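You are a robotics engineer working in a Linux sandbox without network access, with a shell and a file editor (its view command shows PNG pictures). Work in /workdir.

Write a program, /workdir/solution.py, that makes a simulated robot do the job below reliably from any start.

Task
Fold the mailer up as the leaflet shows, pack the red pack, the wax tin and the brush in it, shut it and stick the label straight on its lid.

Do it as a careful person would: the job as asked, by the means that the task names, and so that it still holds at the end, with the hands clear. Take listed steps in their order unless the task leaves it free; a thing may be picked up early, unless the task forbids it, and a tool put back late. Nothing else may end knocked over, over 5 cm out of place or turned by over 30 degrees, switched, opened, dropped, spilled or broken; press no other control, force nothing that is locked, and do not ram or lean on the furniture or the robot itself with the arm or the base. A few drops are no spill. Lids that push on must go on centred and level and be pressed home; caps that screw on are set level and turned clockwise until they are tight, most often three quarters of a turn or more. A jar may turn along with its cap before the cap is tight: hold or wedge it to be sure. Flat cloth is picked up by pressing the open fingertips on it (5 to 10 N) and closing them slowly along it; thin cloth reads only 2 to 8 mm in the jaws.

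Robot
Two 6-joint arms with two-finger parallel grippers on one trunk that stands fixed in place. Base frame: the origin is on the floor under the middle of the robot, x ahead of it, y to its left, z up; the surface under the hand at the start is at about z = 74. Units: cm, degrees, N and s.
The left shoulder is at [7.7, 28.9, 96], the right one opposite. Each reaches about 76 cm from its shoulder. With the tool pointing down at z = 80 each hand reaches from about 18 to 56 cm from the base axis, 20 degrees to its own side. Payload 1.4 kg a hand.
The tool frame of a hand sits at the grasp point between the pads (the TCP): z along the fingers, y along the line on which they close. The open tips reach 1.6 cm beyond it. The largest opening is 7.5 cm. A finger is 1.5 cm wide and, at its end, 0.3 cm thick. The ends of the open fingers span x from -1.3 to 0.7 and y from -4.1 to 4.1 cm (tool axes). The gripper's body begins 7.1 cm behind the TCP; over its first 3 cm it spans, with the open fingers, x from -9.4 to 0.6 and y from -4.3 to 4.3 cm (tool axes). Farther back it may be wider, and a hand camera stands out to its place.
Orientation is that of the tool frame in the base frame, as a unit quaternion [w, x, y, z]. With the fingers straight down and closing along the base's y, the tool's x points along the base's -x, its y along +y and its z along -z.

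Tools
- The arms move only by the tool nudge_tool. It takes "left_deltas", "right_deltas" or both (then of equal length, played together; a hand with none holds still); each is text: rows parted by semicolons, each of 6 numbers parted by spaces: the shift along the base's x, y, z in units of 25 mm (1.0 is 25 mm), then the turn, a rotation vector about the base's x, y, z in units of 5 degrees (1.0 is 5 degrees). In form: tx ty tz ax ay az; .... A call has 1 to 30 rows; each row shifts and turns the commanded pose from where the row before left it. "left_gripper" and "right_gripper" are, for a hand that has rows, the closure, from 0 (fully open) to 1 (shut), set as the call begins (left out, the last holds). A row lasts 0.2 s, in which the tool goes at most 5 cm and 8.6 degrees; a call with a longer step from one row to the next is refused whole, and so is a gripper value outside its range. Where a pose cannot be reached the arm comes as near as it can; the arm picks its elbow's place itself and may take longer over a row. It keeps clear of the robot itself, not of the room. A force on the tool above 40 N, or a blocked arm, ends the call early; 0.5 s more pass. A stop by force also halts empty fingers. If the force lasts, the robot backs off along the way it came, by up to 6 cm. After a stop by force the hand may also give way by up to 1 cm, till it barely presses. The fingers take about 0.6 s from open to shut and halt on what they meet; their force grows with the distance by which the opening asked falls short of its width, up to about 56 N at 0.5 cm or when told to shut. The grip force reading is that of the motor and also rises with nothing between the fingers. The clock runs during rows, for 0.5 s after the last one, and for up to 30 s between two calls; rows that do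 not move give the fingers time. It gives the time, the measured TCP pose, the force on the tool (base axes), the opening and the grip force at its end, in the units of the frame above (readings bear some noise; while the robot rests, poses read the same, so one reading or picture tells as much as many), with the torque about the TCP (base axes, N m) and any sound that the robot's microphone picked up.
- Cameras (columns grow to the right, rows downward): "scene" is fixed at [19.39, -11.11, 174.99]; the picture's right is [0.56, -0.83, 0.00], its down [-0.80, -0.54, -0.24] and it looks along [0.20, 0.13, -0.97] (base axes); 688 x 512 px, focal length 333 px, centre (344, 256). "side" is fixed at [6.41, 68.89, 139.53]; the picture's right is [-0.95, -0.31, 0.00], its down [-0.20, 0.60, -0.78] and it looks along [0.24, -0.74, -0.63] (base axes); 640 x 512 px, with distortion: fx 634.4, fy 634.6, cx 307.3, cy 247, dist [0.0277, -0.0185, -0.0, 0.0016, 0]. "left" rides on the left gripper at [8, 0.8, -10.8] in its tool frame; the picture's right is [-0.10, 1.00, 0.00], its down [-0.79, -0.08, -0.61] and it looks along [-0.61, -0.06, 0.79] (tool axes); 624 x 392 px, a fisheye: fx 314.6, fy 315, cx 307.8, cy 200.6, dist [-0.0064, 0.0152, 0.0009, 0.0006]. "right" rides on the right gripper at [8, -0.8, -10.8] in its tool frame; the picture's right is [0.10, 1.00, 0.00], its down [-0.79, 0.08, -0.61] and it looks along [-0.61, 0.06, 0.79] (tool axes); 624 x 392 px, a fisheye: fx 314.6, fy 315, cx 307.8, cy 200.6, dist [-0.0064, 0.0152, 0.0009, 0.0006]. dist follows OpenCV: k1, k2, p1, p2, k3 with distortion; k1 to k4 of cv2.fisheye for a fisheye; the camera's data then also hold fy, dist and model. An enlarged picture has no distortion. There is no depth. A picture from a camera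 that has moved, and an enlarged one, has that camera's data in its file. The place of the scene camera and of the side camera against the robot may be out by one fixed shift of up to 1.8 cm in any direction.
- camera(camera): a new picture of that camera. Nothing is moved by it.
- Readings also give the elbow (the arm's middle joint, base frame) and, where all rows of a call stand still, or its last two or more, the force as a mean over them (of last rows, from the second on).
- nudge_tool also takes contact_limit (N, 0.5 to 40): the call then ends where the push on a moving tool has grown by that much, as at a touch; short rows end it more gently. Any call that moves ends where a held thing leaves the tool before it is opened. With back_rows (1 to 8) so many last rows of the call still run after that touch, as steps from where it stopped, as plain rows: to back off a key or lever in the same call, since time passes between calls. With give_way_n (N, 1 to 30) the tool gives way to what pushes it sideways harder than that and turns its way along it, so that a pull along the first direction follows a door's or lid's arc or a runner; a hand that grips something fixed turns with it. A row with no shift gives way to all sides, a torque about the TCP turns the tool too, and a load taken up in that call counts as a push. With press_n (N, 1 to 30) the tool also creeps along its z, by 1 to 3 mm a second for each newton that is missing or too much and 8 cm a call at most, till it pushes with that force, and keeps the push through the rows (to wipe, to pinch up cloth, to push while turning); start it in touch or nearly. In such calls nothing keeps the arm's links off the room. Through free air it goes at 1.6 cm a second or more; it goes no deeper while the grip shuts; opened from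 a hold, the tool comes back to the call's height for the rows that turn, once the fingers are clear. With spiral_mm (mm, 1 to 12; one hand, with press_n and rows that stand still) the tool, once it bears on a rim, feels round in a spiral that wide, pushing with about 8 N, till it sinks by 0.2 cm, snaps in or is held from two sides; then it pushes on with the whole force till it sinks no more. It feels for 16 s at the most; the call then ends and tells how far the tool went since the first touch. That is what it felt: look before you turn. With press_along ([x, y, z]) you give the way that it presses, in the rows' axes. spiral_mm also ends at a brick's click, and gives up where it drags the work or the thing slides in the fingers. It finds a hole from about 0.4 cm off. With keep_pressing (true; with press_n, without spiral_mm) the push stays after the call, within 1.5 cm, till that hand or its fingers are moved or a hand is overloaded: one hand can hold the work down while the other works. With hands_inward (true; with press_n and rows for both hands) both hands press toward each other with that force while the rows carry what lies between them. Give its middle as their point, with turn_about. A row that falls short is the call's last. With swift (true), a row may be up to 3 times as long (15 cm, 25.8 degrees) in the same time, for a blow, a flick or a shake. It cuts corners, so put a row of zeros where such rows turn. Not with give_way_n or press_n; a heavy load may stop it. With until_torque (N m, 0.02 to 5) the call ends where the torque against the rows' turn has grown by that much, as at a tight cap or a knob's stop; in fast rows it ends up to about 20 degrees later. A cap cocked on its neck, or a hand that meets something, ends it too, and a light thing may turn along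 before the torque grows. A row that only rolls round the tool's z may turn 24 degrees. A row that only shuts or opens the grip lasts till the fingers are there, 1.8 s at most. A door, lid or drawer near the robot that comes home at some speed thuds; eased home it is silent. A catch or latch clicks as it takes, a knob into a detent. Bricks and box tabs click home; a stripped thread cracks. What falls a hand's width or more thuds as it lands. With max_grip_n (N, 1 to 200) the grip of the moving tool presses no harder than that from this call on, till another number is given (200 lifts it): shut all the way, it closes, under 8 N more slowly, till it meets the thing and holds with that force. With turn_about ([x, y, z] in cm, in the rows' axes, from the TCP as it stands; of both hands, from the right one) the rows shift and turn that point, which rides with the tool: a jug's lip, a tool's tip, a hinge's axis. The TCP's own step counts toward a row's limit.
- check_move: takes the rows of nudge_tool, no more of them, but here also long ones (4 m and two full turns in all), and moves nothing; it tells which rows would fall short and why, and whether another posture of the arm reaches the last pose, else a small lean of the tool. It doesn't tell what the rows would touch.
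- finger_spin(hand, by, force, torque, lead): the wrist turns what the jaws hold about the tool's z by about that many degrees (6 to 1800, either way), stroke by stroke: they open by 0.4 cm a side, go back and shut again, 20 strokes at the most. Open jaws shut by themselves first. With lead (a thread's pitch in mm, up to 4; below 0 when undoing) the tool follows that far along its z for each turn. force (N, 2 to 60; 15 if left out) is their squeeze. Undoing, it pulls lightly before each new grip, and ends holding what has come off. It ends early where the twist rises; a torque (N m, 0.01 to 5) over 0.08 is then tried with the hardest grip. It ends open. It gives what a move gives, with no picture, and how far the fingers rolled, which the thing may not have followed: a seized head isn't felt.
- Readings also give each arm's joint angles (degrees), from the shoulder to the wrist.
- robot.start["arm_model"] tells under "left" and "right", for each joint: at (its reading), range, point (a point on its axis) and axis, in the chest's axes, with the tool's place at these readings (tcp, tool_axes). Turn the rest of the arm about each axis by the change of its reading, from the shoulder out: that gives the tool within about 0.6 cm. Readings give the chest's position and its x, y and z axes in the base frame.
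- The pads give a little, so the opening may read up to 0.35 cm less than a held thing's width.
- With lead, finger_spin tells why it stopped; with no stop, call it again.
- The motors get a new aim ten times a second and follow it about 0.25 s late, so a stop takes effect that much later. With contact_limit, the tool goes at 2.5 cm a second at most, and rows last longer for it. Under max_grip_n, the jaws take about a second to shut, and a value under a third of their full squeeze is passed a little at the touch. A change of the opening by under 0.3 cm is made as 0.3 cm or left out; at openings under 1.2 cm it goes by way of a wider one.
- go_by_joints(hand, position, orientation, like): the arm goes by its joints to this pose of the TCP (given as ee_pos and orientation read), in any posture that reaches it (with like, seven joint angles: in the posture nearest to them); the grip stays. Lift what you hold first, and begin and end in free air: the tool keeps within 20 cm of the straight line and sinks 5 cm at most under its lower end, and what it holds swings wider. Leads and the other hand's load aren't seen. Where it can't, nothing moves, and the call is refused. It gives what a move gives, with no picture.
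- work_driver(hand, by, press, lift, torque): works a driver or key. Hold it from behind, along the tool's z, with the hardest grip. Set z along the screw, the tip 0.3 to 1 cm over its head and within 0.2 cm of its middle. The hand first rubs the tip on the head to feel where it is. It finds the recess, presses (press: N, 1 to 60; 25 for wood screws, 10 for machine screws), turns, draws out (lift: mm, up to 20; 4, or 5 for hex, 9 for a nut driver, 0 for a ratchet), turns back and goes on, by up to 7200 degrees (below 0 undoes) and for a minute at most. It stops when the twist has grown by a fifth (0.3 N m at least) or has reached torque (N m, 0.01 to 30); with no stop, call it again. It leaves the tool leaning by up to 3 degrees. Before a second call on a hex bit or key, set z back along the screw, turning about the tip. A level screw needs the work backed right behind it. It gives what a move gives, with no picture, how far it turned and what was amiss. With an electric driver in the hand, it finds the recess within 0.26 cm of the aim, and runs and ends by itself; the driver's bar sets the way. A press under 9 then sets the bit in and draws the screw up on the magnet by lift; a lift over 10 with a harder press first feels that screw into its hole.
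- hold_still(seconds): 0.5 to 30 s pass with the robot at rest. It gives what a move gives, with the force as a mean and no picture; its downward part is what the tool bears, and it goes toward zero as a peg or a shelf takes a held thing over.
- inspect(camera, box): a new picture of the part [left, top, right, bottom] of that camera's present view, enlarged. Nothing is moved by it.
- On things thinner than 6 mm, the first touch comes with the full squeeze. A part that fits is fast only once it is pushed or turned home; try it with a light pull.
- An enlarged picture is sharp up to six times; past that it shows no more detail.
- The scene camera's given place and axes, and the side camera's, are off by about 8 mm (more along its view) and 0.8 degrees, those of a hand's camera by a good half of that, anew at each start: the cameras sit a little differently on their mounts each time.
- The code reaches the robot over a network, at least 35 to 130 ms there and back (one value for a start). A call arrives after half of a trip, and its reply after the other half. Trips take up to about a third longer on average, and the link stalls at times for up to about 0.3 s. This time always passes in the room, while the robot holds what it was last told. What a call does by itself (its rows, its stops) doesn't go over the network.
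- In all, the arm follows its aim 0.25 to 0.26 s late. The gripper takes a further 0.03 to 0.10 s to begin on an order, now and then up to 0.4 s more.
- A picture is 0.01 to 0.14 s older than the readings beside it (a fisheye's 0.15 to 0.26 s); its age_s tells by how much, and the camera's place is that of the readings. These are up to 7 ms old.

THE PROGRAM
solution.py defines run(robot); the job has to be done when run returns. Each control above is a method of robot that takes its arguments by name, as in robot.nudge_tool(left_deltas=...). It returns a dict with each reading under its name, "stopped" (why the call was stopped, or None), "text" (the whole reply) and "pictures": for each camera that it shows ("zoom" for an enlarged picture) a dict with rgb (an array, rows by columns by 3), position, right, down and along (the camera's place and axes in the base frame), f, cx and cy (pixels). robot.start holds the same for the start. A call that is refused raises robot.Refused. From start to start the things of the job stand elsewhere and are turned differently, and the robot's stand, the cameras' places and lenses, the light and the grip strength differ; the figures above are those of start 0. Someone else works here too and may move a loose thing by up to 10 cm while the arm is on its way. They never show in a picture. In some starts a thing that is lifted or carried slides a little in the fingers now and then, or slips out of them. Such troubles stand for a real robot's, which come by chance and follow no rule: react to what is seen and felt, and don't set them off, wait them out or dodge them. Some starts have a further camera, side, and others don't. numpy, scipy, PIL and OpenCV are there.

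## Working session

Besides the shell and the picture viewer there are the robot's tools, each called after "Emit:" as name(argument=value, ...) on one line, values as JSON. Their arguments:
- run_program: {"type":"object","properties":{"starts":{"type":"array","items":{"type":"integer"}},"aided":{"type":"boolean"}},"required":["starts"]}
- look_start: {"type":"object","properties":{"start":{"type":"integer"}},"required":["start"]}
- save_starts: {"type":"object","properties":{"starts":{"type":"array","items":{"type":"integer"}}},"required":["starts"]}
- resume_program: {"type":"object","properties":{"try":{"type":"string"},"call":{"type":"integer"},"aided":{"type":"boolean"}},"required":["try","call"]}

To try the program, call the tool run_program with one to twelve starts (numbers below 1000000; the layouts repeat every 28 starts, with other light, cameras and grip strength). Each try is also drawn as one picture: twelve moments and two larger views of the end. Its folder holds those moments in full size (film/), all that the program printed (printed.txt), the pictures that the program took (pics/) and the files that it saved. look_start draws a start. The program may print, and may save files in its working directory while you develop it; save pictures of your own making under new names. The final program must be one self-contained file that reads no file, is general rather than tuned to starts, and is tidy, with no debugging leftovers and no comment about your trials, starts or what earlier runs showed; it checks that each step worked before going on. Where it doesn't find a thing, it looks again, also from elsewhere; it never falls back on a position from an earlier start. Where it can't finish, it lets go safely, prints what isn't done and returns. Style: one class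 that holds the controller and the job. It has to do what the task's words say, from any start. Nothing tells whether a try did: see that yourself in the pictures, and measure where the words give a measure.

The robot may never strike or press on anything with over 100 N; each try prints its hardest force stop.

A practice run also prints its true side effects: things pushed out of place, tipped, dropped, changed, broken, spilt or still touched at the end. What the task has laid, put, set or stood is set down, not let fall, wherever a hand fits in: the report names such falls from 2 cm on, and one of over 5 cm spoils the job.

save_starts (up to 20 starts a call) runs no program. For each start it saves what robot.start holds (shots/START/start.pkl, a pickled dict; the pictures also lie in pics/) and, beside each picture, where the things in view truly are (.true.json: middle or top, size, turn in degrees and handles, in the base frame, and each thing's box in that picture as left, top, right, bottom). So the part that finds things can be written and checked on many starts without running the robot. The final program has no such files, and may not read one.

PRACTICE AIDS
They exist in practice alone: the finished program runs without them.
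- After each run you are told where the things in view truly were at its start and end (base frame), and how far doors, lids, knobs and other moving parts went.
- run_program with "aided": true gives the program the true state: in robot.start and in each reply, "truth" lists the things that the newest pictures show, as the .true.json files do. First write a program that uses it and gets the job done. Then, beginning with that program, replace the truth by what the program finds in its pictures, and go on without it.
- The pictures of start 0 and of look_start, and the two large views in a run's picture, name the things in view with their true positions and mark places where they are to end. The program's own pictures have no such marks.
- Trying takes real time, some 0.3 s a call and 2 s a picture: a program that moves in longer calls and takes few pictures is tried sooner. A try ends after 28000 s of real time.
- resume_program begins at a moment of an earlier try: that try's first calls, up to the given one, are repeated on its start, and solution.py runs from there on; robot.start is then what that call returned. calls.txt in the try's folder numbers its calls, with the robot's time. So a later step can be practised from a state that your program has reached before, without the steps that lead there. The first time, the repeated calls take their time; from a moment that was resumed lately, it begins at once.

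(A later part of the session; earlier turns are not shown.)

```bash
cd /workdir/src && cat geo.py model.py
```

```text
import re
import numpy as np
import cv2
from contextlib import suppress
from functools import lru_cache, partial
from itertools import product
from types import SimpleNamespace
from scipy import ndimage
from scipy.optimize import least_squares
from scipy.spatial import ConvexHull, KDTree
from scipy.sparse.csgraph import dijkstra
from scipy.spatial.distance import cdist
from scipy.spatial.transform import Rotation

HANDS = ("left", "right")
TABLE = 74.0
JOINTS = [0, 1, 3, 4, 5, 6]
# Degrees by which a joint trails its command, its play, and its servo gain in N m per degree.
FRICTION = np.array([0.3, 1.18, 0.85, 0.78, 0.68, 0.6])
DROOP = np.array([0.0, -0.25, -0.1, -0.1, -0.05, 0.0])
PLAY = np.array([0.22, 0.06, 0.02, 0.05, 0.05, 0.06])
GAIN = np.radians([80.0, 80.0, 80.0, 10.0, 10.0, 10.0])
# Error terms of an arm: joint zeros, camera mount (shift, turn), stand (shift, turn), sag of joints 2 to 5.
ERROR_MEAN = np.r_[0, 0.4, 0.2, np.zeros(9), 0.3, 0, 0.1, 0, -0.75, 0, 0.06, 0.03, 0.55, 1.15]
ERROR_SPREAD = np.r_[0.5, 0.8, 0.8, 2.5, 2.0, 3.0, [0.35] * 3, [0.3] * 3, 0.9, 0.3, 0.25, 0.15, 0.25, 0.05, 0.03, 0.04, 0.1, 0.2]


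def vec(*values):
    return np.array(values, float)


def unit(v):
    v = np.asarray(v, float)
    return v / np.maximum(np.linalg.norm(v, axis=-1, keepdims=True), 1e-12)


def turn(degrees):
    """Rotation matrix of a rotation vector in degrees."""
    return cv2.Rodrigues(np.radians(np.asarray(degrees, float)))[0]


def turn_of(matrix):
    return np.degrees(Rotation.from_matrix(matrix[:3, :3]).as_rotvec())


def pose(position=(0, 0, 0), rotation=None):
    result = np.eye(4)
    result[:3, 3] = position
    if rotation is not None:
        result[:3, :3] = rotation
    return result


def on_table(x, y, yaw=0.0):
    return pose((x, y, TABLE), turn((0, 0, yaw)))


def heading_of(vector):
    return np.degrees(np.arctan2(vector[1], vector[0]))


def place_of(frame):
    return vec(frame[0, 3], frame[1, 3], heading_of(frame[:, 0]))


def cos_sin(degrees):
    return vec(np.cos(np.radians(degrees)), np.sin(np.radians(degrees)))


def lean(arm, yaw=0.0, pitch=0.0, roll=0.0):
    """A hand pointing down, pitched forward, then rolled and turned toward the robot's middle."""
    return turn((0, 0, -arm.side * yaw)) @ turn((-arm.side * roll, 0, 0)) @ turn((0, -pitch, 0)) @ np.diag([-1.0, 1, -1])


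def label_hold(dip, skew, flip):
    """A hand on the faces of a label's end: dipped, skewed within the label's plane, and with its camera to one side."""
    return turn((0, dip, 0)) @ turn((0, 0, skew)) @ turn((90 * flip, 0, 0)) @ turn((0, 90, 0))


def about(point, degrees):
    """The motion that turns about an axis through a point."""
    rotation = turn(degrees)
    return pose(np.asarray(point, float) - rotation @ point, rotation)


def inverse(frame):
    return pose(-frame[:3, :3].T @ frame[:3, 3], frame[:3, :3].T)


def carry(frame, points):
    return np.asarray(points, float) @ frame[:3, :3].T + frame[:3, 3]


def difference(a, b):
    """Shift and turn that lead from pose b to pose a."""
    return np.r_[a[:3, 3] - b[:3, 3], turn_of(a[:3, :3] @ b[:3, :3].T)]


def shifted(frame, step):
    return pose(frame[:3, 3] + step[:3], turn(step[3:]) @ frame[:3, :3])


def chain(arm, angles):
    """Tool pose, joint places and joint axes at the given joint angles."""
    frame = np.eye(4)
    places, axes = [], []
    for point, axis, angle in zip(arm.points, arm.axes, angles - arm.zero):
        places.append(carry(frame, point))
        axes.append(frame[:3, :3] @ axis)
        frame = frame @ about(point, axis * angle)
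    return frame @ arm.tool, np.array(places), np.array(axes)


def weight_torques(arm, angles):
    tool, places, axes = chain(arm, angles)
    centres = np.array([places[1:3].mean(0), places[2:4].mean(0), places[3], places[4], carry(tool, [-4.4, 0, -12])])
    weights = vec(1.4, 1.0, 0.45, 0.4, 0.8) * 0.0981 * (vec(1, 2, 2, 3, 5) >= np.arange(6)[:, None])
    levers = weights @ centres - weights.sum(1)[:, None] * places
    return levers[:, 0] * axes[:, 1] - levers[:, 1] * axes[:, 0]


def true_pose(arm, angles, way, errors=None, load=None):
    """Where the tool really is at these motor readings, reached in the directions `way`."""
    errors = arm.errors if errors is None else errors
    load = weight_torques(arm, angles) if load is None else load
    sag = np.r_[0, errors[18:22], 0] * (load - vec(0, 11, 5.7, 0.6, 0, 0))
    stand = pose(errors[12:15]) @ about(vec(35, 0, 80), errors[15:18])
    return stand @ chain(arm, angles + errors[:6] + sag - PLAY * way)[0]


def solve(arm, goal, angles):
    """Motor angles near the given ones that bring the real tool to the goal, and the miss; the pitch gives way first."""
    angles, tip = np.array(angles, float), pose(1.5 * UP)
    scale = vec(1, 1, 1, 0.15, 0.025, 0.15)[:, None] * np.kron(np.eye(2), goal[:3, :3].T)
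    for _ in range(40):
        miss = scale @ difference(goal @ tip, true_pose(arm, angles, 0.0) @ tip)
        if np.linalg.norm(miss) < 0.01:
            break
        tool, places, axes = chain(arm, angles + arm.errors[:6])
        slope = scale @ np.c_[np.radians(np.cross(axes, (tool @ tip)[:3, 3] - places)), axes].T
        for _ in range(2):
            step = np.linalg.solve(slope.T @ slope + 2e-5 * np.eye(6), slope.T @ miss)
            slope[:, angles == np.where(step > 0, arm.limits[:, 1], arm.limits[:, 0])] = 0
        angles = np.clip(angles + step * min(1.0, 20 / np.abs(step).max()), arm.limits[:, 0], arm.limits[:, 1])
        if np.abs(step).max() < 0.02:
            break
    return angles, np.linalg.norm(miss)


def make_arm(start, name):
    model = start["arm_model"][name]
    chest = vec(0, 0, round(start["chest position"][2]))
    zero = np.array(model["at"])[JOINTS]
    return SimpleNamespace(
        name=name, side=1 if name == "left" else -1, zero=zero,
        limits=np.array(model["range"])[JOINTS] + vec(4, -4),
        points=np.array(model["point"])[JOINTS] + chest, axes=unit(np.array(model["axis"])[JOINTS]),
        tool=pose(model["tcp"] + chest, Rotation.from_matrix(np.array(model["tool_axes"]).T).as_matrix()),
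        errors=ERROR_MEAN.copy(), angles=zero.copy(), aim=zero.copy(), way=np.zeros(6), bias=np.zeros(6))


def read_pose(reply, name):
    w, x, y, z = reply[name + "_orientation"]
    return pose(reply[name + "_ee_pos"], Rotation.from_quat([x, y, z, w]).as_matrix())


def camera_pose(picture):
    axes = np.array([picture["right"], picture["down"], picture["along"]]).T
    return pose(picture["position"], Rotation.from_matrix(axes).as_matrix())


def project(picture, camera, points):
    """Pixels of points for a camera at the given pose."""
    x, y, z = np.moveaxis(carry(inverse(camera), points), -1, 0)
    k = picture.get("dist")
    if picture.get("model") == "fisheye":
        radius = np.hypot(x, y) + 1e-9
        angle = np.arctan2(radius, z)
        bent = angle * np.polyval([k[3], k[2], k[1], k[0], 1], angle ** 2) / radius
        x, y = x * bent, y * bent
    else:
        x, y = x / np.maximum(z, 1e-3), y / np.maximum(z, 1e-3)
        if k is not None:
            r2 = np.minimum(x * x + y * y, 1.5)
            gain = np.polyval([k[4], k[1], k[0], 1], r2)
            x, y = (x * gain + 2 * k[2] * x * y + k[3] * (r2 + 2 * x * x),
                    y * gain + 2 * k[3] * x * y + k[2] * (r2 + 2 * y * y))
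    return np.stack([picture["f"] * x + picture["cx"], picture.get("fy", picture["f"]) * y + picture["cy"]], -1)


UP = vec(0, 0, 1)
CARD = 0.3
LID = 6.45
TIP = vec(-0.25, 0, 1.55)
FINGER_ENDS = np.array([(0.52, -3.9, 1.43), (0.52, 3.9, 1.43)])


def tip_at(point, rotation, tip=TIP):
    """The tool pose that puts a point of the hand on the given point."""
    return pose(np.asarray(point, float) - rotation @ tip, rotation)


def mailer_panels():
    """The blank in its own frame (x toward the lid, y to the left): parent, hinge and outline of each panel.

    The base's hinge is its rear edge, about which the lid's weight can tip it up.
    """
    panels = {}

    def add(name, parent, out, distance, outline):
        out = vec(*out, 0)
        panels[name] = SimpleNamespace(parent=parent, out=out, axis=np.cross(out, UP), point=out * distance + UP * CARD / 2,
                                       outline=np.array(outline, float), length=(np.array(outline) @ out[:2]).max() - distance)

    def whole(half):
        return half + [(x, -y) for x, y in half[::-1]]

    add("base", None, (-1, 0), -5.65, whole([(-5.65, 9.82), (5.65, 9.82)]))
    add("front wall", "base", (-1, 0), 5.65, whole([(-10.9, 0.3), (-11.3, 0.9), (-11.9, 1.15), (-11.9, 9.5), (-5.65, 9.5)]))
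    add("back wall", "base", (1, 0), 5.65, whole([(5.65, 9.5), (11.95, 9.5)]))
    add("lid", "back wall", (1, 0), 11.95, whole([(11.95, 8.7), (22.6, 8.7)]))
    add("tuck flap", "lid", (1, 0), 22.6, whole([(22.6, 8.15), (26, 8.15), (27.1, 7.85), (27.95, 7.05), (28.3, 5.9)]))
    for hand, side in zip(HANDS, (1, -1)):
        ear = np.array([(5.95, 9.5), (5.95, 14.2), (6.3, 14.65), (10.2, 14.65), (11.5, 12.3), (11.75, 9.5)])
        for name, parent, distance, outline in (
                ("front ear", "front wall", 9.5, ear * (-1, 1)), ("back ear", "back wall", 9.5, ear),
                ("outer wall", "base", 9.82, [(-5.75, 9.82), (-5.75, 16.13), (5.75, 16.13), (5.75, 9.82)]),
                ("wall top", hand + " outer wall", 16.13, [(-5.35, 16.13), (-5.32, 16.8), (5.32, 16.8), (5.35, 16.13)]),
                ("inner wall", hand + " wall top", 16.8, [(-5.32, 16.8), (-5.05, 22.8), (5.05, 22.8), (5.32, 16.8)]),
                ("lid wing", "lid", 8.7, [(12.2, 8.7), (12.5, 10.3), (13.4, 11.7), (14.7, 12.9), (16.6, 14), (20.2, 14), (21.9, 8.7)])):
            add(hand + " " + name, parent, (0, side), distance, np.multiply(outline, (1, side)))
    return panels


PANELS = mailer_panels()


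@lru_cache(4096)
def hinge_motion(name, angle):
    return about(PANELS[name].point, PANELS[name].axis * angle)


def panel_frame(name, folds):
    """The motion that takes a panel from the flat blank to where the folds put it."""
    return np.eye(4) if name is None else panel_frame(PANELS[name].parent, folds) @ hinge_motion(name, folds.get(name, 0.0))


def beside(panel, along, distance, height):
    """A point at some distance outside a panel's hinge."""
    return np.r_[(panel.point + panel.out * distance)[:2] + along, height]


def block(xs, ys, zs):
    return np.array(np.meshgrid(xs, ys, zs), float).reshape(3, -1).T


@lru_cache(None)
def panel_points(name, step=0.7):
    """Points all over a panel of the flat blank."""
    outline = PANELS[name].outline
    rim = [np.linspace(a, b, int(np.linalg.norm(b - a) / step) + 2) for a, b in zip(outline, np.roll(outline, 1, 0))]
    grid = block(*(np.arange(low, high, 1.5 * step) for low, high in zip(outline.min(0), outline.max(0))), 0)[:, :2]
    inner = [p for p in grid if cv2.pointPolygonTest(outline.astype(np.float32), tuple(p), False) > 0]
    return np.insert(np.vstack(rim + inner), 2, CARD / 2, 1)


@lru_cache(None)
def hand_parts(side, width):
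    """Convex pieces of a hand in its tool frame; the first two are the fingertips."""
    cuts = ((1.55, -1.0, 0.3), (0, -1.8, 0.6), (-3, -5.2, 1.6), (-5.5, -9.5, 2.4))
    parts = [np.vstack([block((heel, 0.5), (k * width / 2, k * (width / 2 + thick)), z) for z, heel, thick in pair])
             for pair in zip(cuts, cuts[1:]) for k in (1, -1)]
    parts += [block((-9.4, 0.6), (-4.3, 4.3), (-10.5, -5.5)), block((-7, -2), (-5.25 - width / 2, 0), (-7.5, -5)),
              block((-7.2, -1.6), (-2.8, 2.8), (-21, -10.5)), block((-2, 9), (-1.5, 1.5), (-13.5, -11.5)),
              block((7.5, 10.5), (0.8 * side - 1.5, 0.8 * side + 1.5), (-13.5, -10.5))]
    return [ConvexHull(part) for part in parts]


def hand_gaps(side, tool, width, points, first=0):
    """About how far each of the points is from the hand; below zero where it lies inside."""
    local = carry(inverse(tool), points)
    return np.min([(part.equations[:, :3] @ local.T + part.equations[:, 3:]).max(0) for part in hand_parts(side, round(width, 1))[first:]], 0)


def clearance(side, tool, width, points, first=0):
    return hand_gaps(side, tool, width, points, first).min()


def hand_corners(side, tool, width, first=0):
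    return carry(tool, np.vstack([part.points for part in hand_parts(side, round(width, 1))[first:]]))


def balls(points, radius=0.0):
    return np.c_[points, np.full(len(points), radius)]


def arm_balls(arm, angles):
    """Balls that cover the links from the shoulder to the wrist."""
    tool, places, axes = chain(arm, angles)
    wrist = carry(tool, (-4.4, 0, -16.6))
    return balls(np.vstack([np.linspace(places[1], places[2], 6), np.linspace(places[2], places[3], 8),
                            (places[3] + wrist) / 2, wrist - 5.5 * axes[4]]), 4.3)


def hand_balls(tool):
    """Balls that cover a hand."""
    return np.vstack([balls(carry(tool, block((-7, -2), (-4, 0, 3), -7.5)), 3.5), balls(carry(tool, block(-2, (-2, 2), -2)), 3.2),
                      balls(carry(tool, block((-4.4, 0, 3, 6, 9), 0, -12)), 2.8)])


def room(arm, angles, width, obstacles, first=0):
    """How far an arm at these angles is from the nearest of the obstacles, given as balls."""
    tool = true_pose(arm, angles, 0.0)
    links = arm_balls(arm, angles)[6:]
    gap = (cdist(links[:, :3], obstacles[:, :3]) - links[:, 3:] - obstacles[:, 3]).min()
    near = obstacles[np.linalg.norm(obstacles[:, :3] - carry(tool, (-1, 0, -9)), axis=1) - obstacles[:, 3] < 18]
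    if len(near):
        gap = min(gap, (hand_gaps(arm.side, tool, width, near[:, :3], first) - near[:, 3]).min())
    return min(gap, hand_corners(arm.side, tool, width, first)[:, 2].min() - TABLE, 4.0)


CHEST = block((16.5, 13), np.arange(-42, 42, 1.5), (79.2, 81.5, 84, 86.2))
ITEMS = ("red pack", "wax tin", "brush")
LABEL = block((-4.25, 4.25), (-2.5, 2.5), 0)
LABEL_SEAT = pose((-4.05, 0, 7.5))
# Corner points of the loose things, each in a frame on the table under its middle, and their foot's middle for the leaflet.
SOLIDS = {
    "red pack": block((-3.1, 3.1), (-2.25, 2.25), (0, 1.7)),
    "wax tin": np.array([(*2.5 * cos_sin(angle), z) for angle in range(0, 360, 20) for z in (0, 1.7)]),
    "brush": np.vstack([block((-3.5, 3.5), (-1.7, 1.7), (0, 1.0)), block((-3.1, 3.1), (-1.4, 1.4), 1.8)]),
    "label feeder": block((-5.9, 5.9), (-6, 6), (0, 7.5)),
    "leaflet": np.vstack([block(0, (-20, 20), 0), block(12, (-20, 20), 26.5)]),
}


@lru_cache(None)
def solid_points(name):
    """Points on and in a loose thing, about a centimetre apart."""
    corners = SOLIDS[name]
    if name == "leaflet":
        return np.linspace(np.linspace(*corners[:2], 25), np.linspace(*corners[2:], 25), 18).reshape(-1, 3)
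    grid = block(*(np.linspace(low, high, int(high - low) + 1) for low, high in zip(corners.min(0), corners.max(0))))
    faces = ConvexHull(corners).equations
    return np.vstack([corners, grid[np.abs((grid @ faces[:, :3].T + faces[:, 3]).max(1)) < 0.3]])
```

```bash
cd /workdir/src && cat ctl.py
```

```text
class Trouble(Exception):
    """A step did not work out."""


class MailerJob:
    """Drives both arms; folds, packs, shuts and labels the mailer."""

    def __init__(self, robot):
        self.robot = robot
        self.reply = robot.start
        self.arms = {name: make_arm(robot.start, name) for name in HANDS}
        self.left, self.right = self.arms.values()
        for arm in self.arms.values():
            arm.command = read_pose(robot.start, arm.name)
            arm.trim = np.zeros(6)
            arm.push = np.zeros(3)
            arm.mount = inverse(arm.command) @ camera_pose(robot.start["pictures"][arm.name])
            arm.tips = None
        self.scene_error = np.eye(4)
        self.cameras = HANDS
        self.box = None
        self.folds = dict.fromkeys(PANELS, 0.0)
        self.things = {}
        self.bare = None
        self.clicked = False
        self.take(robot.start)

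    # Motion

    def take(self, reply):
        self.reply = reply
        self.clicked |= "click" in reply.get("text", "")
        for arm in self.arms.values():
            angles = np.array(reply[arm.name + "_joint angles"])[JOINTS]
            tool, places, axes = chain(arm, angles)
            slope = np.c_[np.radians(np.cross(axes, tool[:3, 3] - places)), axes].T
            miss = difference(read_pose(reply, arm.name), tool)
            arm.angles = angles + np.clip(np.linalg.lstsq(slope, miss, rcond=1e-3)[0], -0.06, 0.06)
            arm.width = reply[arm.name + "_gripper_width"]
        return reply

    def where(self, arm):
        return true_pose(arm, arm.angles, arm.way)

    def aimed(self, arm):
        return true_pose(arm, arm.aim, 0.0)

    def order(self, arm, aim, push):
        """The pose to command so that the arm comes to rest at `aim` and pushes with `push`."""
        tool, places, axes = chain(arm, aim)
        friction = FRICTION * vec(1, 0.3 + 0.07 * weight_torques(arm, aim)[1], 1, 1, 1, 1)
        lead = DROOP + arm.trim + arm.way * (friction + PLAY)
        angles = aim + lead + np.cross(axes, tool[:3, 3] - places) @ push / 100 / GAIN
        return chain(arm, np.clip(angles, arm.limits[:, 0] - 0.5, arm.limits[:, 1] + 0.5))[0]

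    def send(self, orders, rest=2, **options):
        """Play lists of commanded poses, one list for each hand named."""
        arms = [self.arms[name] for name in orders]
        ahead = list(zip(*(poses + poses[-1:] * rest for poses in orders.values())))
        while ahead:
            rows, done, last = [], [], [arm.command for arm in arms]
            for index, poses in enumerate(ahead):
                steps = np.array([difference(*pair) for pair in zip(poses, last)])
                parts = int(max(1, np.ceil(np.linalg.norm(steps.reshape(-1, 2, 3), axis=2) / vec(4.9, 8.4)).max()))
                if len(rows) + parts > 30:
                    break
                rows, done, last = rows + [steps / parts / np.repeat([2.5, 5], 3)] * parts, done + [index] * parts, poses
            text = {arm.name + "_deltas": ";".join(" ".join("%.5f" % x for x in row[i]) for row in rows) for i, arm in enumerate(arms)}
            reply = self.take(self.robot.nudge_tool(**text, **options))
            short = [key + " " + str(reply[key]) for key in reply if "out of reach" in key]
            for arm, commanded in zip(arms, last):
                arm.command = read_pose(reply, arm.name) if reply["stopped"] or short else commanded
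            if "left the tool" in (reply["stopped"] or ""):
                row = re.search(r"row (\d+)", reply["stopped"])
                ahead = ahead[done[int(row[1]) - 1 if row else -1]:]
            elif reply["stopped"] or short:
                for arm in arms:
                    arm.aim, arm.push, arm.trim = arm.angles.copy(), np.zeros(3), np.zeros(6)
                raise Trouble(reply["stopped"] or short[0])
            else:
                ahead = ahead[done[-1] + 1:]

    def move(self, paths, speed=8.0, push=None, grip=None, within=None, **options):
        """Lead the real tools through lists of poses, all hands in step."""
        paths = {name: [self.aimed(self.arms[name])] + (list(p) if isinstance(p, list) else [p]) for name, p in paths.items()}
        tracks = {name: [] for name in paths}
        stages = max(map(len, paths.values())) - 1
        ramp = max(np.linalg.norm((push or {}).get(name, 0) - self.arms[name].push) for name in paths) / 2.0
        for k in range(stages):
            legs = {name: (p[min(k, len(p) - 1)], p[min(k + 1, len(p) - 1)]) for name, p in paths.items()}
            gaps = {name: difference(b, a) for name, (a, b) in legs.items()}
            count = int(max(1, ramp / stages, *(np.ceil(max(np.linalg.norm(g[:3]) / (0.2 * speed), np.linalg.norm(g[3:]) / min(7.5, 1.2 * speed)))
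                                 for g in gaps.values())))
            for name in paths:
                tracks[name] += [shifted(legs[name][0], gaps[name] * (i + 1) / count) for i in range(count)]
        aims = {}
        for name, track in tracks.items():
            aims[name] = [self.arms[name].aim]
            for goal in track:
                aim, miss = solve(self.arms[name], goal, aims[name][-1])
                if miss > 0.5:
                    raise Trouble("the %s arm cannot reach %s %s" % (name, goal[:3, 3].round(), aim.round()))
                aims[name].append(aim)
        self.play(aims, push, grip, within, **options)

    def play(self, aims, push=None, grip=None, within=None, **options):
        """Lead the arms through lists of joint angles."""
        orders = {}
        for name in aims:
            arm = self.arms[name]
            pushes = np.linspace(arm.push, (push or {}).get(name, np.zeros(3)), len(aims[name]))
            orders[name] = []
            for aim, arm.push in zip(aims[name][1:], pushes[1:]):
                way = np.clip(arm.way + (aim - arm.aim) / 0.1, -1, 1)
                arm.trim *= np.exp(-np.abs(aim - arm.aim) / 8 - np.abs(way - arm.way))
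                arm.aim, arm.way = aim, way
                orders[name].append(self.order(arm, aim, arm.push))
        options.update({name + "_gripper": float(np.clip(1 - width / 7.5, 0, 1)) for name, width in (grip or {}).items()})
        self.send(orders, **options)
        if within:
            self.settle(list(aims), within)

    def settle(self, names, within):
        """In free air, correct the commands till the tools rest where they should."""
        for _ in range(3):
            orders = {}
            for name in names:
                arm = self.arms[name]
                if np.linalg.norm(difference(self.aimed(arm), self.where(arm))[:3]) > within:
                    miss = arm.aim + PLAY * arm.way - arm.angles
                    off = np.abs(miss) > vec(0.15, 0.2, 0.2, 0.35, 0.4, 0.8)
                    same = miss * arm.way > 0
                    arm.trim = np.where(off, np.where(same, arm.trim + 0.8 * miss, -0.1 * np.sign(miss)), arm.trim)
                    arm.way = np.where(off, np.sign(miss), arm.way)
                    orders[name] = [self.order(arm, arm.aim, arm.push)]
            if not orders:
                break
            self.send(orders)

    def guide(self, arm, path, most=8.0, step=1.2, force=None, **options):
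        """Lead a hand along a path against a resistance, pushing up to `most` newtons where it falls behind."""
        path, track = [self.aimed(arm)] + list(path), []
        for a, b in zip(path, path[1:]):
            gap = difference(b, a)
            count = int(max(np.linalg.norm(gap[:3]) / step, np.linalg.norm(gap[3:]) / 8)) + 1
            track += [(shifted(a, gap * (i + 1) / count), unit(gap[:3])) for i in range(count)]
        force = np.linalg.norm(arm.push) if force is None else force
        for index, (goal, heading) in enumerate(track + track[-1:] * 3):
            self.move({arm.name: goal}, speed=4, push={arm.name: force * heading}, **{"rest": 0, **options})
            behind = (goal - self.where(arm))[:3, 3] @ heading
            if index >= len(track) - 1 and (behind < 0.35 or force >= most):
                break
            force = np.clip(force + np.clip(1.8 * behind, -4, 2.5), 0, most)
        return behind

    def urge(self, goals, most=16, axes=(0, 0, 1), rounds=6, **options):
        """Bring hands to poses against a resistance along the given axes, pushing harder where they fall short."""
        push = {name: self.arms[name].push for name in goals}
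        for _ in range(rounds):
            self.move(goals, 4, push, **options)
            misses = {name: (goal - self.where(self.arms[name]))[:3, 3] * axes for name, goal in goals.items()}
            push = {name: np.clip(push[name] + np.clip(2.6 * miss, -3, 3), -most, (most, most, 0)) for name, miss in misses.items()}
            if all(np.linalg.norm(push[name] - self.arms[name].push) < 0.9 for name in goals):
                break

    def postures(self, arm, goal, slack=0.4):
        """Joint angles that reach the goal, or None."""
        wrist = carry(goal, (-4.4, 0, -16.6)) - arm.points[0]
        seed = vec(np.degrees(np.arctan2(wrist[1], wrist[0])), 25, 100, 45, 90, 0)
        halfway = shifted(goal, difference(true_pose(arm, seed, 0.0), goal) / 2)
        angles, miss = solve(arm, goal, solve(arm, halfway, seed)[0])
        return angles if miss < slack else None

    def route(self, arm, goal, width, extra):
        """Joint angles along a way to the goal that keeps clear of everything known."""
        end = self.postures(arm, goal)
        if end is None:
            raise Trouble("the %s arm cannot reach %s" % (arm.name, goal[:3, 3].round()))
        obstacles = self.obstacles(arm)
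        wide = max(arm.width, width or 0)
        nodes = [arm.aim, end]
        ends = [(self.aimed(arm), room(arm, arm.aim, wide, obstacles)), (goal, room(arm, end, wide, obstacles))]

        def marks(angles):
            return carry(chain(arm, angles)[0], [(0, 0, 0), (10, 0, -12), (-9, 0, -8)])

        def free(a, b):
            count = int(max(np.abs(b - a) @ vec(0.7, 0.5, 0.5, 0.4, 0.3, 0.2) / 2.0, 2))
            for share in np.random.default_rng(0).permutation(np.arange(1, count + 1) / count):
                angles = a + (b - a) * share
                due = min(gap - 0.25 + 0.15 * np.linalg.norm(marks(angles) - marks(node), axis=1).min() for node, (_, gap) in zip(nodes, ends))
                if room(arm, angles, wide, obstacles) < min(2.0 + extra, due):
                    return False
            return True

        known, rng = {}, np.random.default_rng(1)
        for attempt in range(6):
            for node, (frame, _) in zip(nodes[:2], ends):
                steps = [np.r_[UP * rise - back * frame[:3, 2], 0, 0, 0] for rise, back in ((6, 0), (14, 0), (24, 0), (0, 7), (8, 8))]
                if attempt > 1:
                    steps = rng.normal((-2, 6 * arm.side, 12, 0, -10, 0), (7, 10, 8, 15, 15, 25), (8, 6))
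                nodes += [solve(arm, shifted(frame, step), node)[0] for step in steps if attempt]
            flat = np.array([marks(node).ravel() for node in nodes])
            cost = cdist(flat, flat) + 0.1 * cdist(nodes, nodes) + 5
            while True:
                for (i, j), passable in known.items():
                    cost[i, j] = cost[j, i] = cost[i, j] * passable
                before = dijkstra(cost, indices=1, return_predecessors=True)[1]
                if before[0] < 0:
                    break
                route = [0]
                while route[-1] != 1:
                    route.append(before[route[-1]])
                legs = list(zip(route, route[1:]))
                if all(known[leg] if leg in known else known.setdefault(leg, free(nodes[leg[0]], nodes[leg[1]])) for leg in legs):
                    aims = [arm.aim]
                    for i, j in legs:
                        count = int(max(np.linalg.norm(marks(nodes[i]) - marks(nodes[j]), axis=1).max() / 2.6, np.abs(nodes[i] - nodes[j]).max() / 7)) + 1
                        aims += [*np.linspace(nodes[i], nodes[j], count + 1)[1:], nodes[j]]
                    return aims
        raise Trouble("no clear way for the %s arm to %s" % (arm.name, goal[:3, 3].round()))

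    def travel(self, arm, goal, grip=None, extra=0.0, **options):
        for attempt in range(3):
            aims = self.route(arm, goal, grip, extra + attempt)
            try:
                return self.play({arm.name: aims}, grip=None if grip is None else {arm.name: grip}, **options)
            except Trouble:
                if attempt == 2:
                    raise

    def obstacles(self, arm, but=None):
        other = self.other(arm)
        found = [balls(block((15.5, 13, 10, 7, 4), np.arange(-42, 42, 2), (80.2, 82.7, 85.2)), 2),
                 balls(block(6, (-30, 30), (88, 92, 96)), 7.5), arm_balls(other, other.angles), hand_balls(self.where(other))]
        if "label feeder" not in self.things:
            found.append(balls(block(np.arange(20, 60, 4), np.arange(-40, 56, 4), TABLE + 3), 4.7))
        if self.box is not None:
            found.append(balls(self.mailer_points(self.box), CARD / 2))
        return np.vstack(found + [balls(carry(frame, solid_points(name)), 0.3) for name, frame in self.things.items() if name != but])

    def other(self, arm):
        return self.left if arm is self.right else self.right

    def at(self, point, rotation, tip=TIP):
        return self.box @ tip_at(point, rotation, tip)

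    def go(self, arm, path, speed=12, press=None, grip=None, **options):
        """Move one hand; `press` is a downward force, or a force in the mailer's frame."""
        push = None if press is None else {arm.name: -UP * press if np.isscalar(press) else self.box[:3, :3] @ press}
        self.move({arm.name: path}, speed, push, None if grip is None else {arm.name: grip}, **options)

    def jaws(self, arm, width, force=200):
        """Set the opening; under a force limit the fingers are slow, so wait till they stand."""
        for rest in (4, 5, 4, 4):
            before = arm.width
            self.move({arm.name: self.aimed(arm)}, push={arm.name: arm.push}, grip={arm.name: width}, max_grip_n=force, rest=rest)
            if force == 200 or arm.width < width + 0.35 or before - arm.width < 0.9:
                break

    def rise(self, arm, height):
        if arm.push.any():
            self.go(arm, pose(0.7 * UP) @ self.where(arm), speed=3, rest=0)
        self.go(arm, pose(height * UP) @ self.aimed(arm))

    def park(self, arm):
        self.travel(arm, pose((32, 40 * arm.side, 97), lean(arm, 50, 5)), 7.5, max_grip_n=200)
```

```bash
cd /workdir/src && cat fold.py
```

```text
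    # Moves on the mailer, all in its own frame

    def insist(self, what, step, done, tries=4):
        """Repeat a step till its check holds."""
        for _ in range(tries):
            if done():
                return
            try:
                step()
            except Trouble:
                self.withdraw()
                self.look()
        if not done():
            raise Trouble(what)

    def let_go(self, arm, width=3.5, back=0.0, up=0.0):
        self.go(arm, self.where(arm), rest=0)
        self.jaws(arm, width)
        self.go(arm, pose(up * UP) @ self.aimed(arm) @ pose(-back * UP))

    def withdraw(self):
        for move in (lambda arm: self.let_go(arm, max(3.0, arm.width + 1), 2, 4), self.stand_by):
            for arm in self.arms.values():
                try:
                    move(arm)
                except Trouble:
                    self.take(self.robot.nudge_tool(**{arm.name + "_deltas": ";".join(["0 %.1f 0.6 0 0 0" % (0.2 * arm.side)] * 3)}))
                    arm.command, arm.aim = read_pose(self.reply, arm.name), arm.angles.copy()

    def stand_by(self, arm):
        """Put a hand beside the mailer, where its camera overlooks it."""
        self.travel(arm, pose((max(self.box[0, 3], 34), self.box[1, 3] + 20 * arm.side, TABLE + 19), lean(arm, 80, 15)))

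    def overlook(self, *names):
        for arm in self.arms.values():
            self.stand_by(arm)
        self.look(*names)

    def slide(self, place):
        """Slide the blank, or the shut mailer, to a place under the fingertips of both hands."""
        flat, angles = [(0.5, 14.5, 0.4)], (60, 22, 8)
        if self.folds["lid"] > 60:
            flat, angles = [(0, 8.5, LID + 0.1)], (20, 18, 8)
        elif max(self.folds.values()) < 20:
            flat += [(9, 12.5, 0.4), (18, 12, 0.4)]
        points = {name: min((vec(u, arm.side * v, z) for u, v, z in flat), key=lambda point: abs(carry(self.box, point)[0] - 34))
                  for name, arm in self.arms.items()}

        def spots(height=0):
            return {name: self.at(points[name] + height * UP, lean(arm, *angles), (0.3, 0, 1.55)) for name, arm in self.arms.items()}

        for name, goal in spots(2.5 + self.folds["base"] / 9).items():
            self.travel(self.arms[name], goal, 0, max_grip_n=200)
        self.move(spots(), 3, dict.fromkeys(HANDS, -5 * UP))
        start = place_of(self.box)
        for stage in np.linspace(start, place, int(np.abs(place - start) @ vec(0.2, 0.2, 0.05)) + 2)[1:]:
            self.box = on_table(*stage)
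            self.urge(spots(), 8, (1, 1, 0), 2)
        self.urge(spots(), 8, (1, 1, 0), 3)
        self.log('slid', *[(spots()[n] - self.where(a))[:2, 3] for n, a in self.arms.items()])
        self.move({name: pose(0.6 * UP) @ self.where(arm) for name, arm in self.arms.items()}, 3, rest=0)
        self.move(spots(9))
        self.look()

    def pin(self, arm, u, v, force, angles=(90, 20)):
        """Hold the blank down under shut fingertips."""
        spot = self.at((u, arm.side * v, 0.5), lean(arm, *angles))
        self.travel(arm, pose(UP * (1.5 + (5.65 - u) * max(0, self.folds["base"]) / 45)) @ spot, 0, max_grip_n=200)
        self.go(arm, spot, 3, force)

    def nip(self, arm, name, along, rotation):
        """Lift a flat flap off the table: nudge its edge, pinch it between that and its hinge, and tip the hand inward."""
        panel = PANELS[name]
        width, inward = panel.length + 1.25, -np.sign(rotation[:, 1] @ panel.out)
        inner, outer = vec(0.5, inward * width / 2, 1.6), vec(0.5, -inward * width / 2, 1.6)

        def spot(distance, z, tilt, tip=outer):
            return self.at(beside(panel, along, distance, z), turn(-panel.axis * tilt) @ rotation, tip)

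        def felt(tip):
            point = carry(inverse(self.box) @ self.where(arm), tip)
            return (point - panel.point) @ panel.out, point[2]

        self.travel(arm, spot(panel.length + 0.8, 3, 8), width, max_grip_n=200)
        self.go(arm, spot(panel.length + 0.8, 0.8, 8), within=0.25)
        self.go(arm, spot(panel.length + 0.8, -0.2, 8), 3, 3)
        self.urge({arm.name: spot(panel.length - 0.7, -0.2, 8)}, 8, (1, 1, 0), 3)
        edge, table = felt(outer)
        self.go(arm, spot(edge - width, table + 0.2, -1, inner), 3, 6)
        card = felt(inner)[1]
        self.go(arm, spot(edge - width, card - 0.1, np.degrees((card - table) / width), inner), 3, 18)
        self.log('nip', name, edge - panel.length, felt(inner)[0], table, card)
        self.go(arm, self.aimed(arm), press=18, grip=panel.length - 0.25, max_grip_n=8, rest=5)
        pivot = carry(self.aimed(arm), (0.5, inward * arm.width / 2, 1.6))
        self.go(arm, [about(pivot, self.box[:3, :3] @ panel.axis * tilt) @ self.aimed(arm) for tilt in np.linspace(6, 39, 6)], press=12, rest=0)
        self.log('w', arm.width - panel.length)
        self.jaws(arm, 7.5)
        self.rise(arm, 2)
        self.go(arm, spot(edge, 8, 0))

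    def sweep_ear(self, arm):
        """With the blank held down, get a fingertip under a raised back ear and lay it right over."""
        name, other = arm.name + " back ear", self.other(arm)
        panel = PANELS[name]

        def spot(x, z, roll):
            return self.at(beside(panel, (8.5, 0), x, z + 0.3 + roll / 250), lean(arm, 0, 25, roll))

        rising = [(panel.length - 0.7, 0.5)] + [panel.length * cos_sin(angle) - (0.8, 0.5) for angle in (20, 35, 50, 65, 78)]
        rising = rising[min(3, int(max(0, self.folds[name] - 20) / 15)):]
        laying = [spot(*(3.65 * cos_sin(angle) + (0, 0.5)), 5) for angle in np.linspace(110, 174, 5)]
        self.travel(arm, spot(rising[0][0] + 1.9, 4, 30), 0, max_grip_n=200)
        self.pin(other, 2.5, 8, 16, (50, 26, 8))
        self.go(arm, spot(rising[0][0] + 1.9, rising[0][1] - 0.1, 30), within=0.2)
        self.go(arm, [spot(*point, 30) for point in rising] + [spot(-0.6, 3.65, 18)] + laying, 5)
        self.go(arm, laying[-1], press=2 + 5 * (self.folds[name] > 60), rest=3)
        self.go(arm, laying[::-1] + [spot(2.5, 4, 5), spot(3, 9, 5)])
        self.rise(other, 9)

    def fold_back_ear(self, arm):
        name = arm.name + " back ear"

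        def step():
            self.arrange("back ears")
            if self.folds[name] < 6:
                self.stand_by(self.other(arm))
                self.nip(arm, name, (8, 0), lean(arm, 0, 10))
            else:
                self.sweep_ear(arm)
            self.look(name)

        self.insist("the %s is not folded" % name, step, lambda: self.folds[name] > 82, 8)

    def reach_of(self, arm, spot, tilts):
        """The last of the tilts at which the arm still reaches `spot(tilt)` with some to spare."""
        angles, last = arm.aim, tilts[0]
        for tilt in tilts:
            angles, miss = solve(arm, spot(tilt + 3), angles)
            if miss > 0.1 or angles[2] > max(152, arm.aim[2]) or clearance(arm.side, spot(tilt), 1, CHEST) < 2:
                break
            last = tilt
        return last

    def lever_front(self, arm):
        """With one fingertip on the base, lever the front wall up with the other."""
        reach, height = 6.25 * cos_sin(self.folds["front wall"])

        def spot(z, tilt, width=7.5):
            return self.at((1.15 - reach, arm.side * 6.5, z), turn((0, tilt, 0)) @ lean(arm, 90, 25), (0.5, arm.side * width / 2, 1.6))

        self.travel(arm, spot(height + 1.5, 0), 7.5, max_grip_n=200, within=0.25)
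        self.go(arm, spot(0.8, 0), 6, rest=0)
        self.go(arm, spot(0.1, 0), 3, 14)
        top = self.reach_of(arm, lambda tilt: spot(0.1, tilt, 3), range(20, 45, 3))
        self.jaws(arm, 6.3, 8)
        for tilt in np.linspace(0, top, 6)[1:]:
            self.go(arm, spot(0.1, tilt, arm.width - 0.7), press=14, grip=arm.width - 1.5, rest=0)
        self.log('lever', top, arm.width)
        self.go(arm, spot(0.5, top, arm.width))
        self.go(arm, spot(0.8, top, 5), grip=max(5, arm.width + 0.5), max_grip_n=200)
        self.go(arm, [spot(3, top / 2), spot(9, 0)], grip=7.5)

    def front_spot(self, arm, v, z, tilt, u=0.0):
        return self.box @ about(PANELS["front wall"].point, (0, tilt, 0)) @ inverse(self.box) @ self.at((u - 5.65, arm.side * v, z), lean(arm, 90, 35))

    def lay_front(self, arm):
        """With the blank held down, lay the front wall flat on the base, so that it springs back to upright."""
        def spot(x, z):
            return self.at(beside(PANELS["front wall"], (0, 3 * arm.side), x, z + 0.5), lean(arm, 90, 32), (0.3, 0, 1.55))

        start, laying = 6.25 * cos_sin(self.folds["front wall"])[0] + 2, [spot(*4.2 * cos_sin(angle)) for angle in np.linspace(110, 176, 5)]
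        self.travel(arm, spot(start, 8), 0, max_grip_n=200)
        self.pin(self.other(arm), 3.2, 14.5, 16)
        self.go(arm, [spot(start, 3.7), spot(0, 3.9)], 5, rest=0)
        self.go(arm, laying, 5, (1, 0, -6), rest=8)
        self.peek('laid')
        self.go(arm, laying[::-1] + [spot(2, 4.2), spot(2.5, 9)], 8)
        self.rise(self.other(arm), 9)

    def held(self, arm, least, most):
        self.log('held', arm.name, arm.width)
        if not least < arm.width < most:
            raise Trouble("the %s hand does not hold what it should" % arm.name)

    def fold_front_wall(self):
        def step():
            self.prepare_front()
            arm = self.right if self.box[1, 3] > -3 else self.left
            self.stand_by(self.other(arm))
            if self.folds["front wall"] < 6:
                self.nip(arm, "front wall", (0, arm.side * 6.5), lean(arm, 90, 18))
            elif self.folds["front wall"] < 52:
                self.lever_front(arm)
            else:
                self.lay_front(arm)
            self.look("front wall")

        self.insist("the front wall is not folded", step, lambda: self.folds["front wall"] > 84, 14)

    def fold_front_ear(self, arm):
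        """While the other hand holds the front wall, wrap its ear around with one finger and pinch the fold."""
        name, other = arm.name + " front ear", self.other(arm)

        def spot(u, v, z=2.6):
            return self.at((u, arm.side * v, z), lean(arm, 90, 40), (-1, arm.side * 2.3, 1.55))

        def step():
            self.prepare_front()
            self.travel(arm, spot(-8.5, 11.8, 10), 4.6, max_grip_n=200)
            self.travel(other, self.front_spot(other, 4, 9, -12), 4, max_grip_n=200, within=0.25)
            self.go(other, self.front_spot(other, 4, 3.2, -12))
            self.jaws(other, 0, 30)
            self.held(other, 0.1, 0.7)
            self.go(other, self.aimed(other), press=3)
            self.go(arm, spot(-8.5, 11.8), within=0.3)
            self.go(arm, [spot(-5, 11.8), spot(-3.2, 11.2), spot(-2.7, 9.5), spot(-3, 7.8), spot(-3.3, 6.9)], 5)
            self.jaws(arm, 0, 20)
            self.held(arm, 0.38, 1.6)
            self.folds[name] = 95
            self.jaws(arm, 4.6)
            self.go(arm, [spot(-2.9, 9), spot(-2.9, 11.2), spot(-2.9, 11.2, 10)], 8)
            self.let_go(other, up=8)
            self.look("front wall")

        self.insist("the %s is not folded" % name, step, lambda: self.folds[name] > 82)

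    def ear_spot(self, arm, wall, ear, level):
        """The pose of a hand on a back ear at these angles; it points straight down where the wall stands at `level`."""
        name = arm.name + " back ear"
        upright = panel_frame(name, {"back wall": level, name: 90})
        grasp = inverse(self.box @ upright) @ self.at(carry(upright, (8.4, arm.side * 11.9, 0.15)), lean(arm))
        return self.box @ panel_frame(name, {"back wall": wall, name: ear}) @ grasp

    def take_ear(self, arm, pitch):
        """Take a back ear as a handle, at this pitch or the least that can be reached; gives the `level` of the hold."""
        for level in self.folds["back wall"] - pitch - np.arange(0, 40, 3):
            spot = self.ear_spot(arm, self.folds["back wall"], np.clip(self.folds[arm.name + " back ear"], 80, 94), level)
            if self.postures(arm, pose(4 * UP) @ spot, 0.1) is not None:
                break
        self.travel(arm, pose(4 * UP) @ spot, 4, max_grip_n=200, within=0.25)
        self.go(arm, spot, 6)
        self.jaws(arm, 0)
        self.log('level', level)
        self.held(arm, 0.1, 0.7)
        return level

    def turn_back(self, arm, angle, level, press=4):
        self.go(arm, [self.ear_spot(arm, stage, 88, level) for stage in np.linspace(self.folds["back wall"], angle, 8)[1:]], 4, press)
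        self.folds["back wall"] = angle - 3

    def crease_back(self, arm):
        """While the other hand pins the blank, turn the back wall up by its ear as far as this arm can, and ease it back."""
        level = self.take_ear(arm, -26)
        top = self.reach_of(arm, lambda angle: self.ear_spot(arm, angle, 88, level), np.linspace(level + 10, min(92, level + 56), 16))
        self.turn_back(arm, top, level)
        self.peek('top')
        self.turn_back(arm, 0.6 * top, level)
        self.let_go(arm, 3.5, 2, 4)
        self.stand_by(arm)
        self.look()

    def wall_spot(self, arm, u, z, pitch):
        return self.at((u, arm.side * 9.4, z), lean(arm, 0, pitch))

    def square_up(self, arm):
        """Stand the back wall up, and end with this hand pinching the two ears on its side together."""
        other = self.other(arm)
        self.stand_by(other)
        self.pin(arm, -2.5, 14.5, 8)
        self.look()
        for _ in range(3):
            if self.folds["back wall"] < 32:
                self.crease_back(other)
        self.turn_back(other, 95, self.take_ear(other, self.folds["back wall"] - 48), 9)
        self.rise(arm, 9)
        self.look()
        self.travel(arm, self.wall_spot(arm, -1.5, 9, 38), 3.5, max_grip_n=200, within=0.25)
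        self.go(arm, self.wall_spot(arm, 0.6, 2.2, 38), 6, within=0.2)
        self.jaws(arm, 0)
        self.held(arm, 0.1, 0.7)
        self.go(arm, self.aimed(arm), press=8)
        self.let_go(other, 3.5, 5, 2)
        self.stand_by(other)
        self.look("front wall")

    def side_spot(self, arm, v, z, roll, pitch=30, u=0.0, width=0.0):
        return self.at((u, arm.side * v, z), lean(arm, 0, pitch, roll), (0.3, arm.side * width / 2, 1.55))

    def curl_side(self, arm):
        """The other hand tilts the mailer by its far side; this one scoops the flat side up and curls it over the ears."""
        other, spot = self.other(arm), partial(self.side_spot, arm)
        hold = self.aimed(other)
        self.travel(arm, spot(24.5, 4, 42, 10), 0, max_grip_n=200)
        self.go(arm, spot(24.5, 1.2, 42, 10), within=0.25)
        self.go(other, self.box @ about(vec(0, other.side * 10, 0), (9 * arm.side, 0, 0)) @ inverse(self.box) @ hold, 3)
        self.go(arm, [spot(20.5, 1.4, 42, 10), spot(20.3, 3.5, 42, 10)], 5)
        self.go(other, hold, press=8)
        self.go(arm, [spot(18, 7.3, 42, 12), spot(14.5, 9.9, 38, 25), spot(10, 11.6, 35), spot(7, 10.8, 25), spot(5, 8.5, 18)], 5)
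        for v, z in ((4.4, 6.6), (4.4, 5.3), (4.9, 4.2), (5.6, 3.3)):
            self.urge({arm.name: spot(v, z, 18)})
        self.peek('curled')
        self.go(arm, [spot(4.9, 4.5, 18), spot(5, 8, 18), spot(9, 10.5, 25), spot(17, 10.5, 30, 20), spot(21, 9, 35, 16)], 6)
        self.set_side(arm, 50, 40, 41)

    def clamp_side(self, arm):
        """Close the jaws over a curled side, and draw its inner wall down so that its tabs enter the base."""
        def jaw(v, z, roll, width=5.0):
            return self.side_spot(arm, v, z, roll, 16, -2.3, max(width, 1))

        self.go(arm, jaw(21, 7, 35), grip=5)
        self.go(arm, jaw(17, 4, 35), within=0.25)
        self.go(arm, [jaw(13.5, 4.2, 35), jaw(11.2, 5, 30), jaw(9.9, 4.6, 20)], 5)
        for width, z in ((4.7, 4.2), (3.9, 3.3), (2.9, 2.8), (2, 2.6), (0, 2.6)):
            self.urge({arm.name: jaw(10, z, 0, width)}, grip={arm.name: width}, max_grip_n=14)
        for roll in (8, 0):
            self.go(arm, jaw(10, 2.7, roll, 0), 3, grip=0, max_grip_n=25, rest=4)
        self.jaws(arm, 0, 12)
        self.peek('rolled')
        self.held(arm, 0.6, 1.5)
        for z in (2.2, 1.7, 1.2):
            if not self.clicked:
                self.urge({arm.name: jaw(10, z, 0, 0)}, 24)
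        self.peek('pressed')
        self.set_side(arm, 90, 81, 99)

    def set_side(self, arm, *angles):
        self.folds.update(zip((arm.name + " outer wall", arm.name + " wall top", arm.name + " inner wall"), angles))

    def fold_side(self, arm):
        """While the other hand holds the far side, roll this side over its ears till its tabs are home."""
        name, self.clicked = arm.name + " outer wall", False
        for _ in range(4):
            with suppress(Trouble):
                self.curl_side(arm)
                self.clamp_side(arm)
            self.let_go(arm, 4, up=8)
            self.stand_by(arm)
            self.look(name)
            for force in (14, 22):
                if self.folds[name] > 80 and not self.clicked:
                    self.press_ridge(arm, force)
                    self.look(name)
            if self.folds[name] > 80:
                self.let_go(self.other(arm), 3.5, 3, 5)
                self.stand_by(self.other(arm))
                return self.look(name)
            self.set_side(arm, self.folds[name], 40, 60)
        raise Trouble("the %s side is not locked" % arm.name)

    def press_ridge(self, arm, force):
        self.travel(arm, self.at((-1.4, arm.side * 9.3, 9), lean(arm, 90, 8)), 2.5, max_grip_n=200)
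        self.go(arm, pose(-1.5 * UP) @ self.aimed(arm), within=0.2)
        self.go(arm, pose(-0.8 * UP) @ self.aimed(arm), 3, force)
        self.rise(arm, 4)
        self.stand_by(arm)

    def take_side(self, stage):
        """Take the finished right side, draw the mailer to its place for a stage and hold it down there."""
        arm, place = self.right, self.make_room(stage)
        self.travel(arm, self.wall_spot(arm, -1, 9, 30), 4, max_grip_n=200, within=0.25)
        self.go(arm, self.wall_spot(arm, 0, 2.6, 30), 6)
        self.jaws(arm, 0)
        self.held(arm, 0.5, 1.5)
        grasp, stages = inverse(self.box) @ self.aimed(arm), np.linspace(place_of(self.box), place, 5)
        self.box = on_table(*place)
        self.go(arm, [on_table(*stage) @ grasp for stage in stages], 5, 1)
        self.go(arm, self.aimed(arm), press=8)
        self.look()

    def prepare_front(self):
        """Bring the front wall into reach; if the leaflet leaves no room for that, crease the back wall so that the lid stands up."""
        for _ in range(3):
            wall, cramped = self.folds["back wall"], self.choose_place("front")[0] > 4
            if self.folds["base"] < 8 and (wall > 35 or wall < 5 and not cramped):
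                break
            self.arrange("back wall")
            arm = self.right if self.box[1, 3] > 0 else self.left
            self.stand_by(arm)
            self.pin(self.other(arm), 0, 14.5, 6, (80, 20))
            self.look()
            self.crease_back(arm)
            self.rise(self.other(arm), 9)
        self.arrange("front")

    def arrange(self, stage):
        for _ in range(3):
            place = self.make_room(stage)
            if np.allclose(place, place_of(self.box)):
                break
            self.slide(place)

    def fold_up(self):
        for arm in self.arms.values():
            self.fold_back_ear(arm)
        self.fold_front_wall()
        for arm in self.arms.values():
            self.fold_front_ear(arm)
        self.arrange("right side")
        self.square_up(self.left)
        self.fold_side(self.right)
        self.take_side("left side")
        self.fold_side(self.left)
        if not np.allclose(self.make_room("lid"), place_of(self.box)):
            self.take_side("lid")
            self.let_go(self.right, 3.5, 3, 5)
            self.overlook()
```

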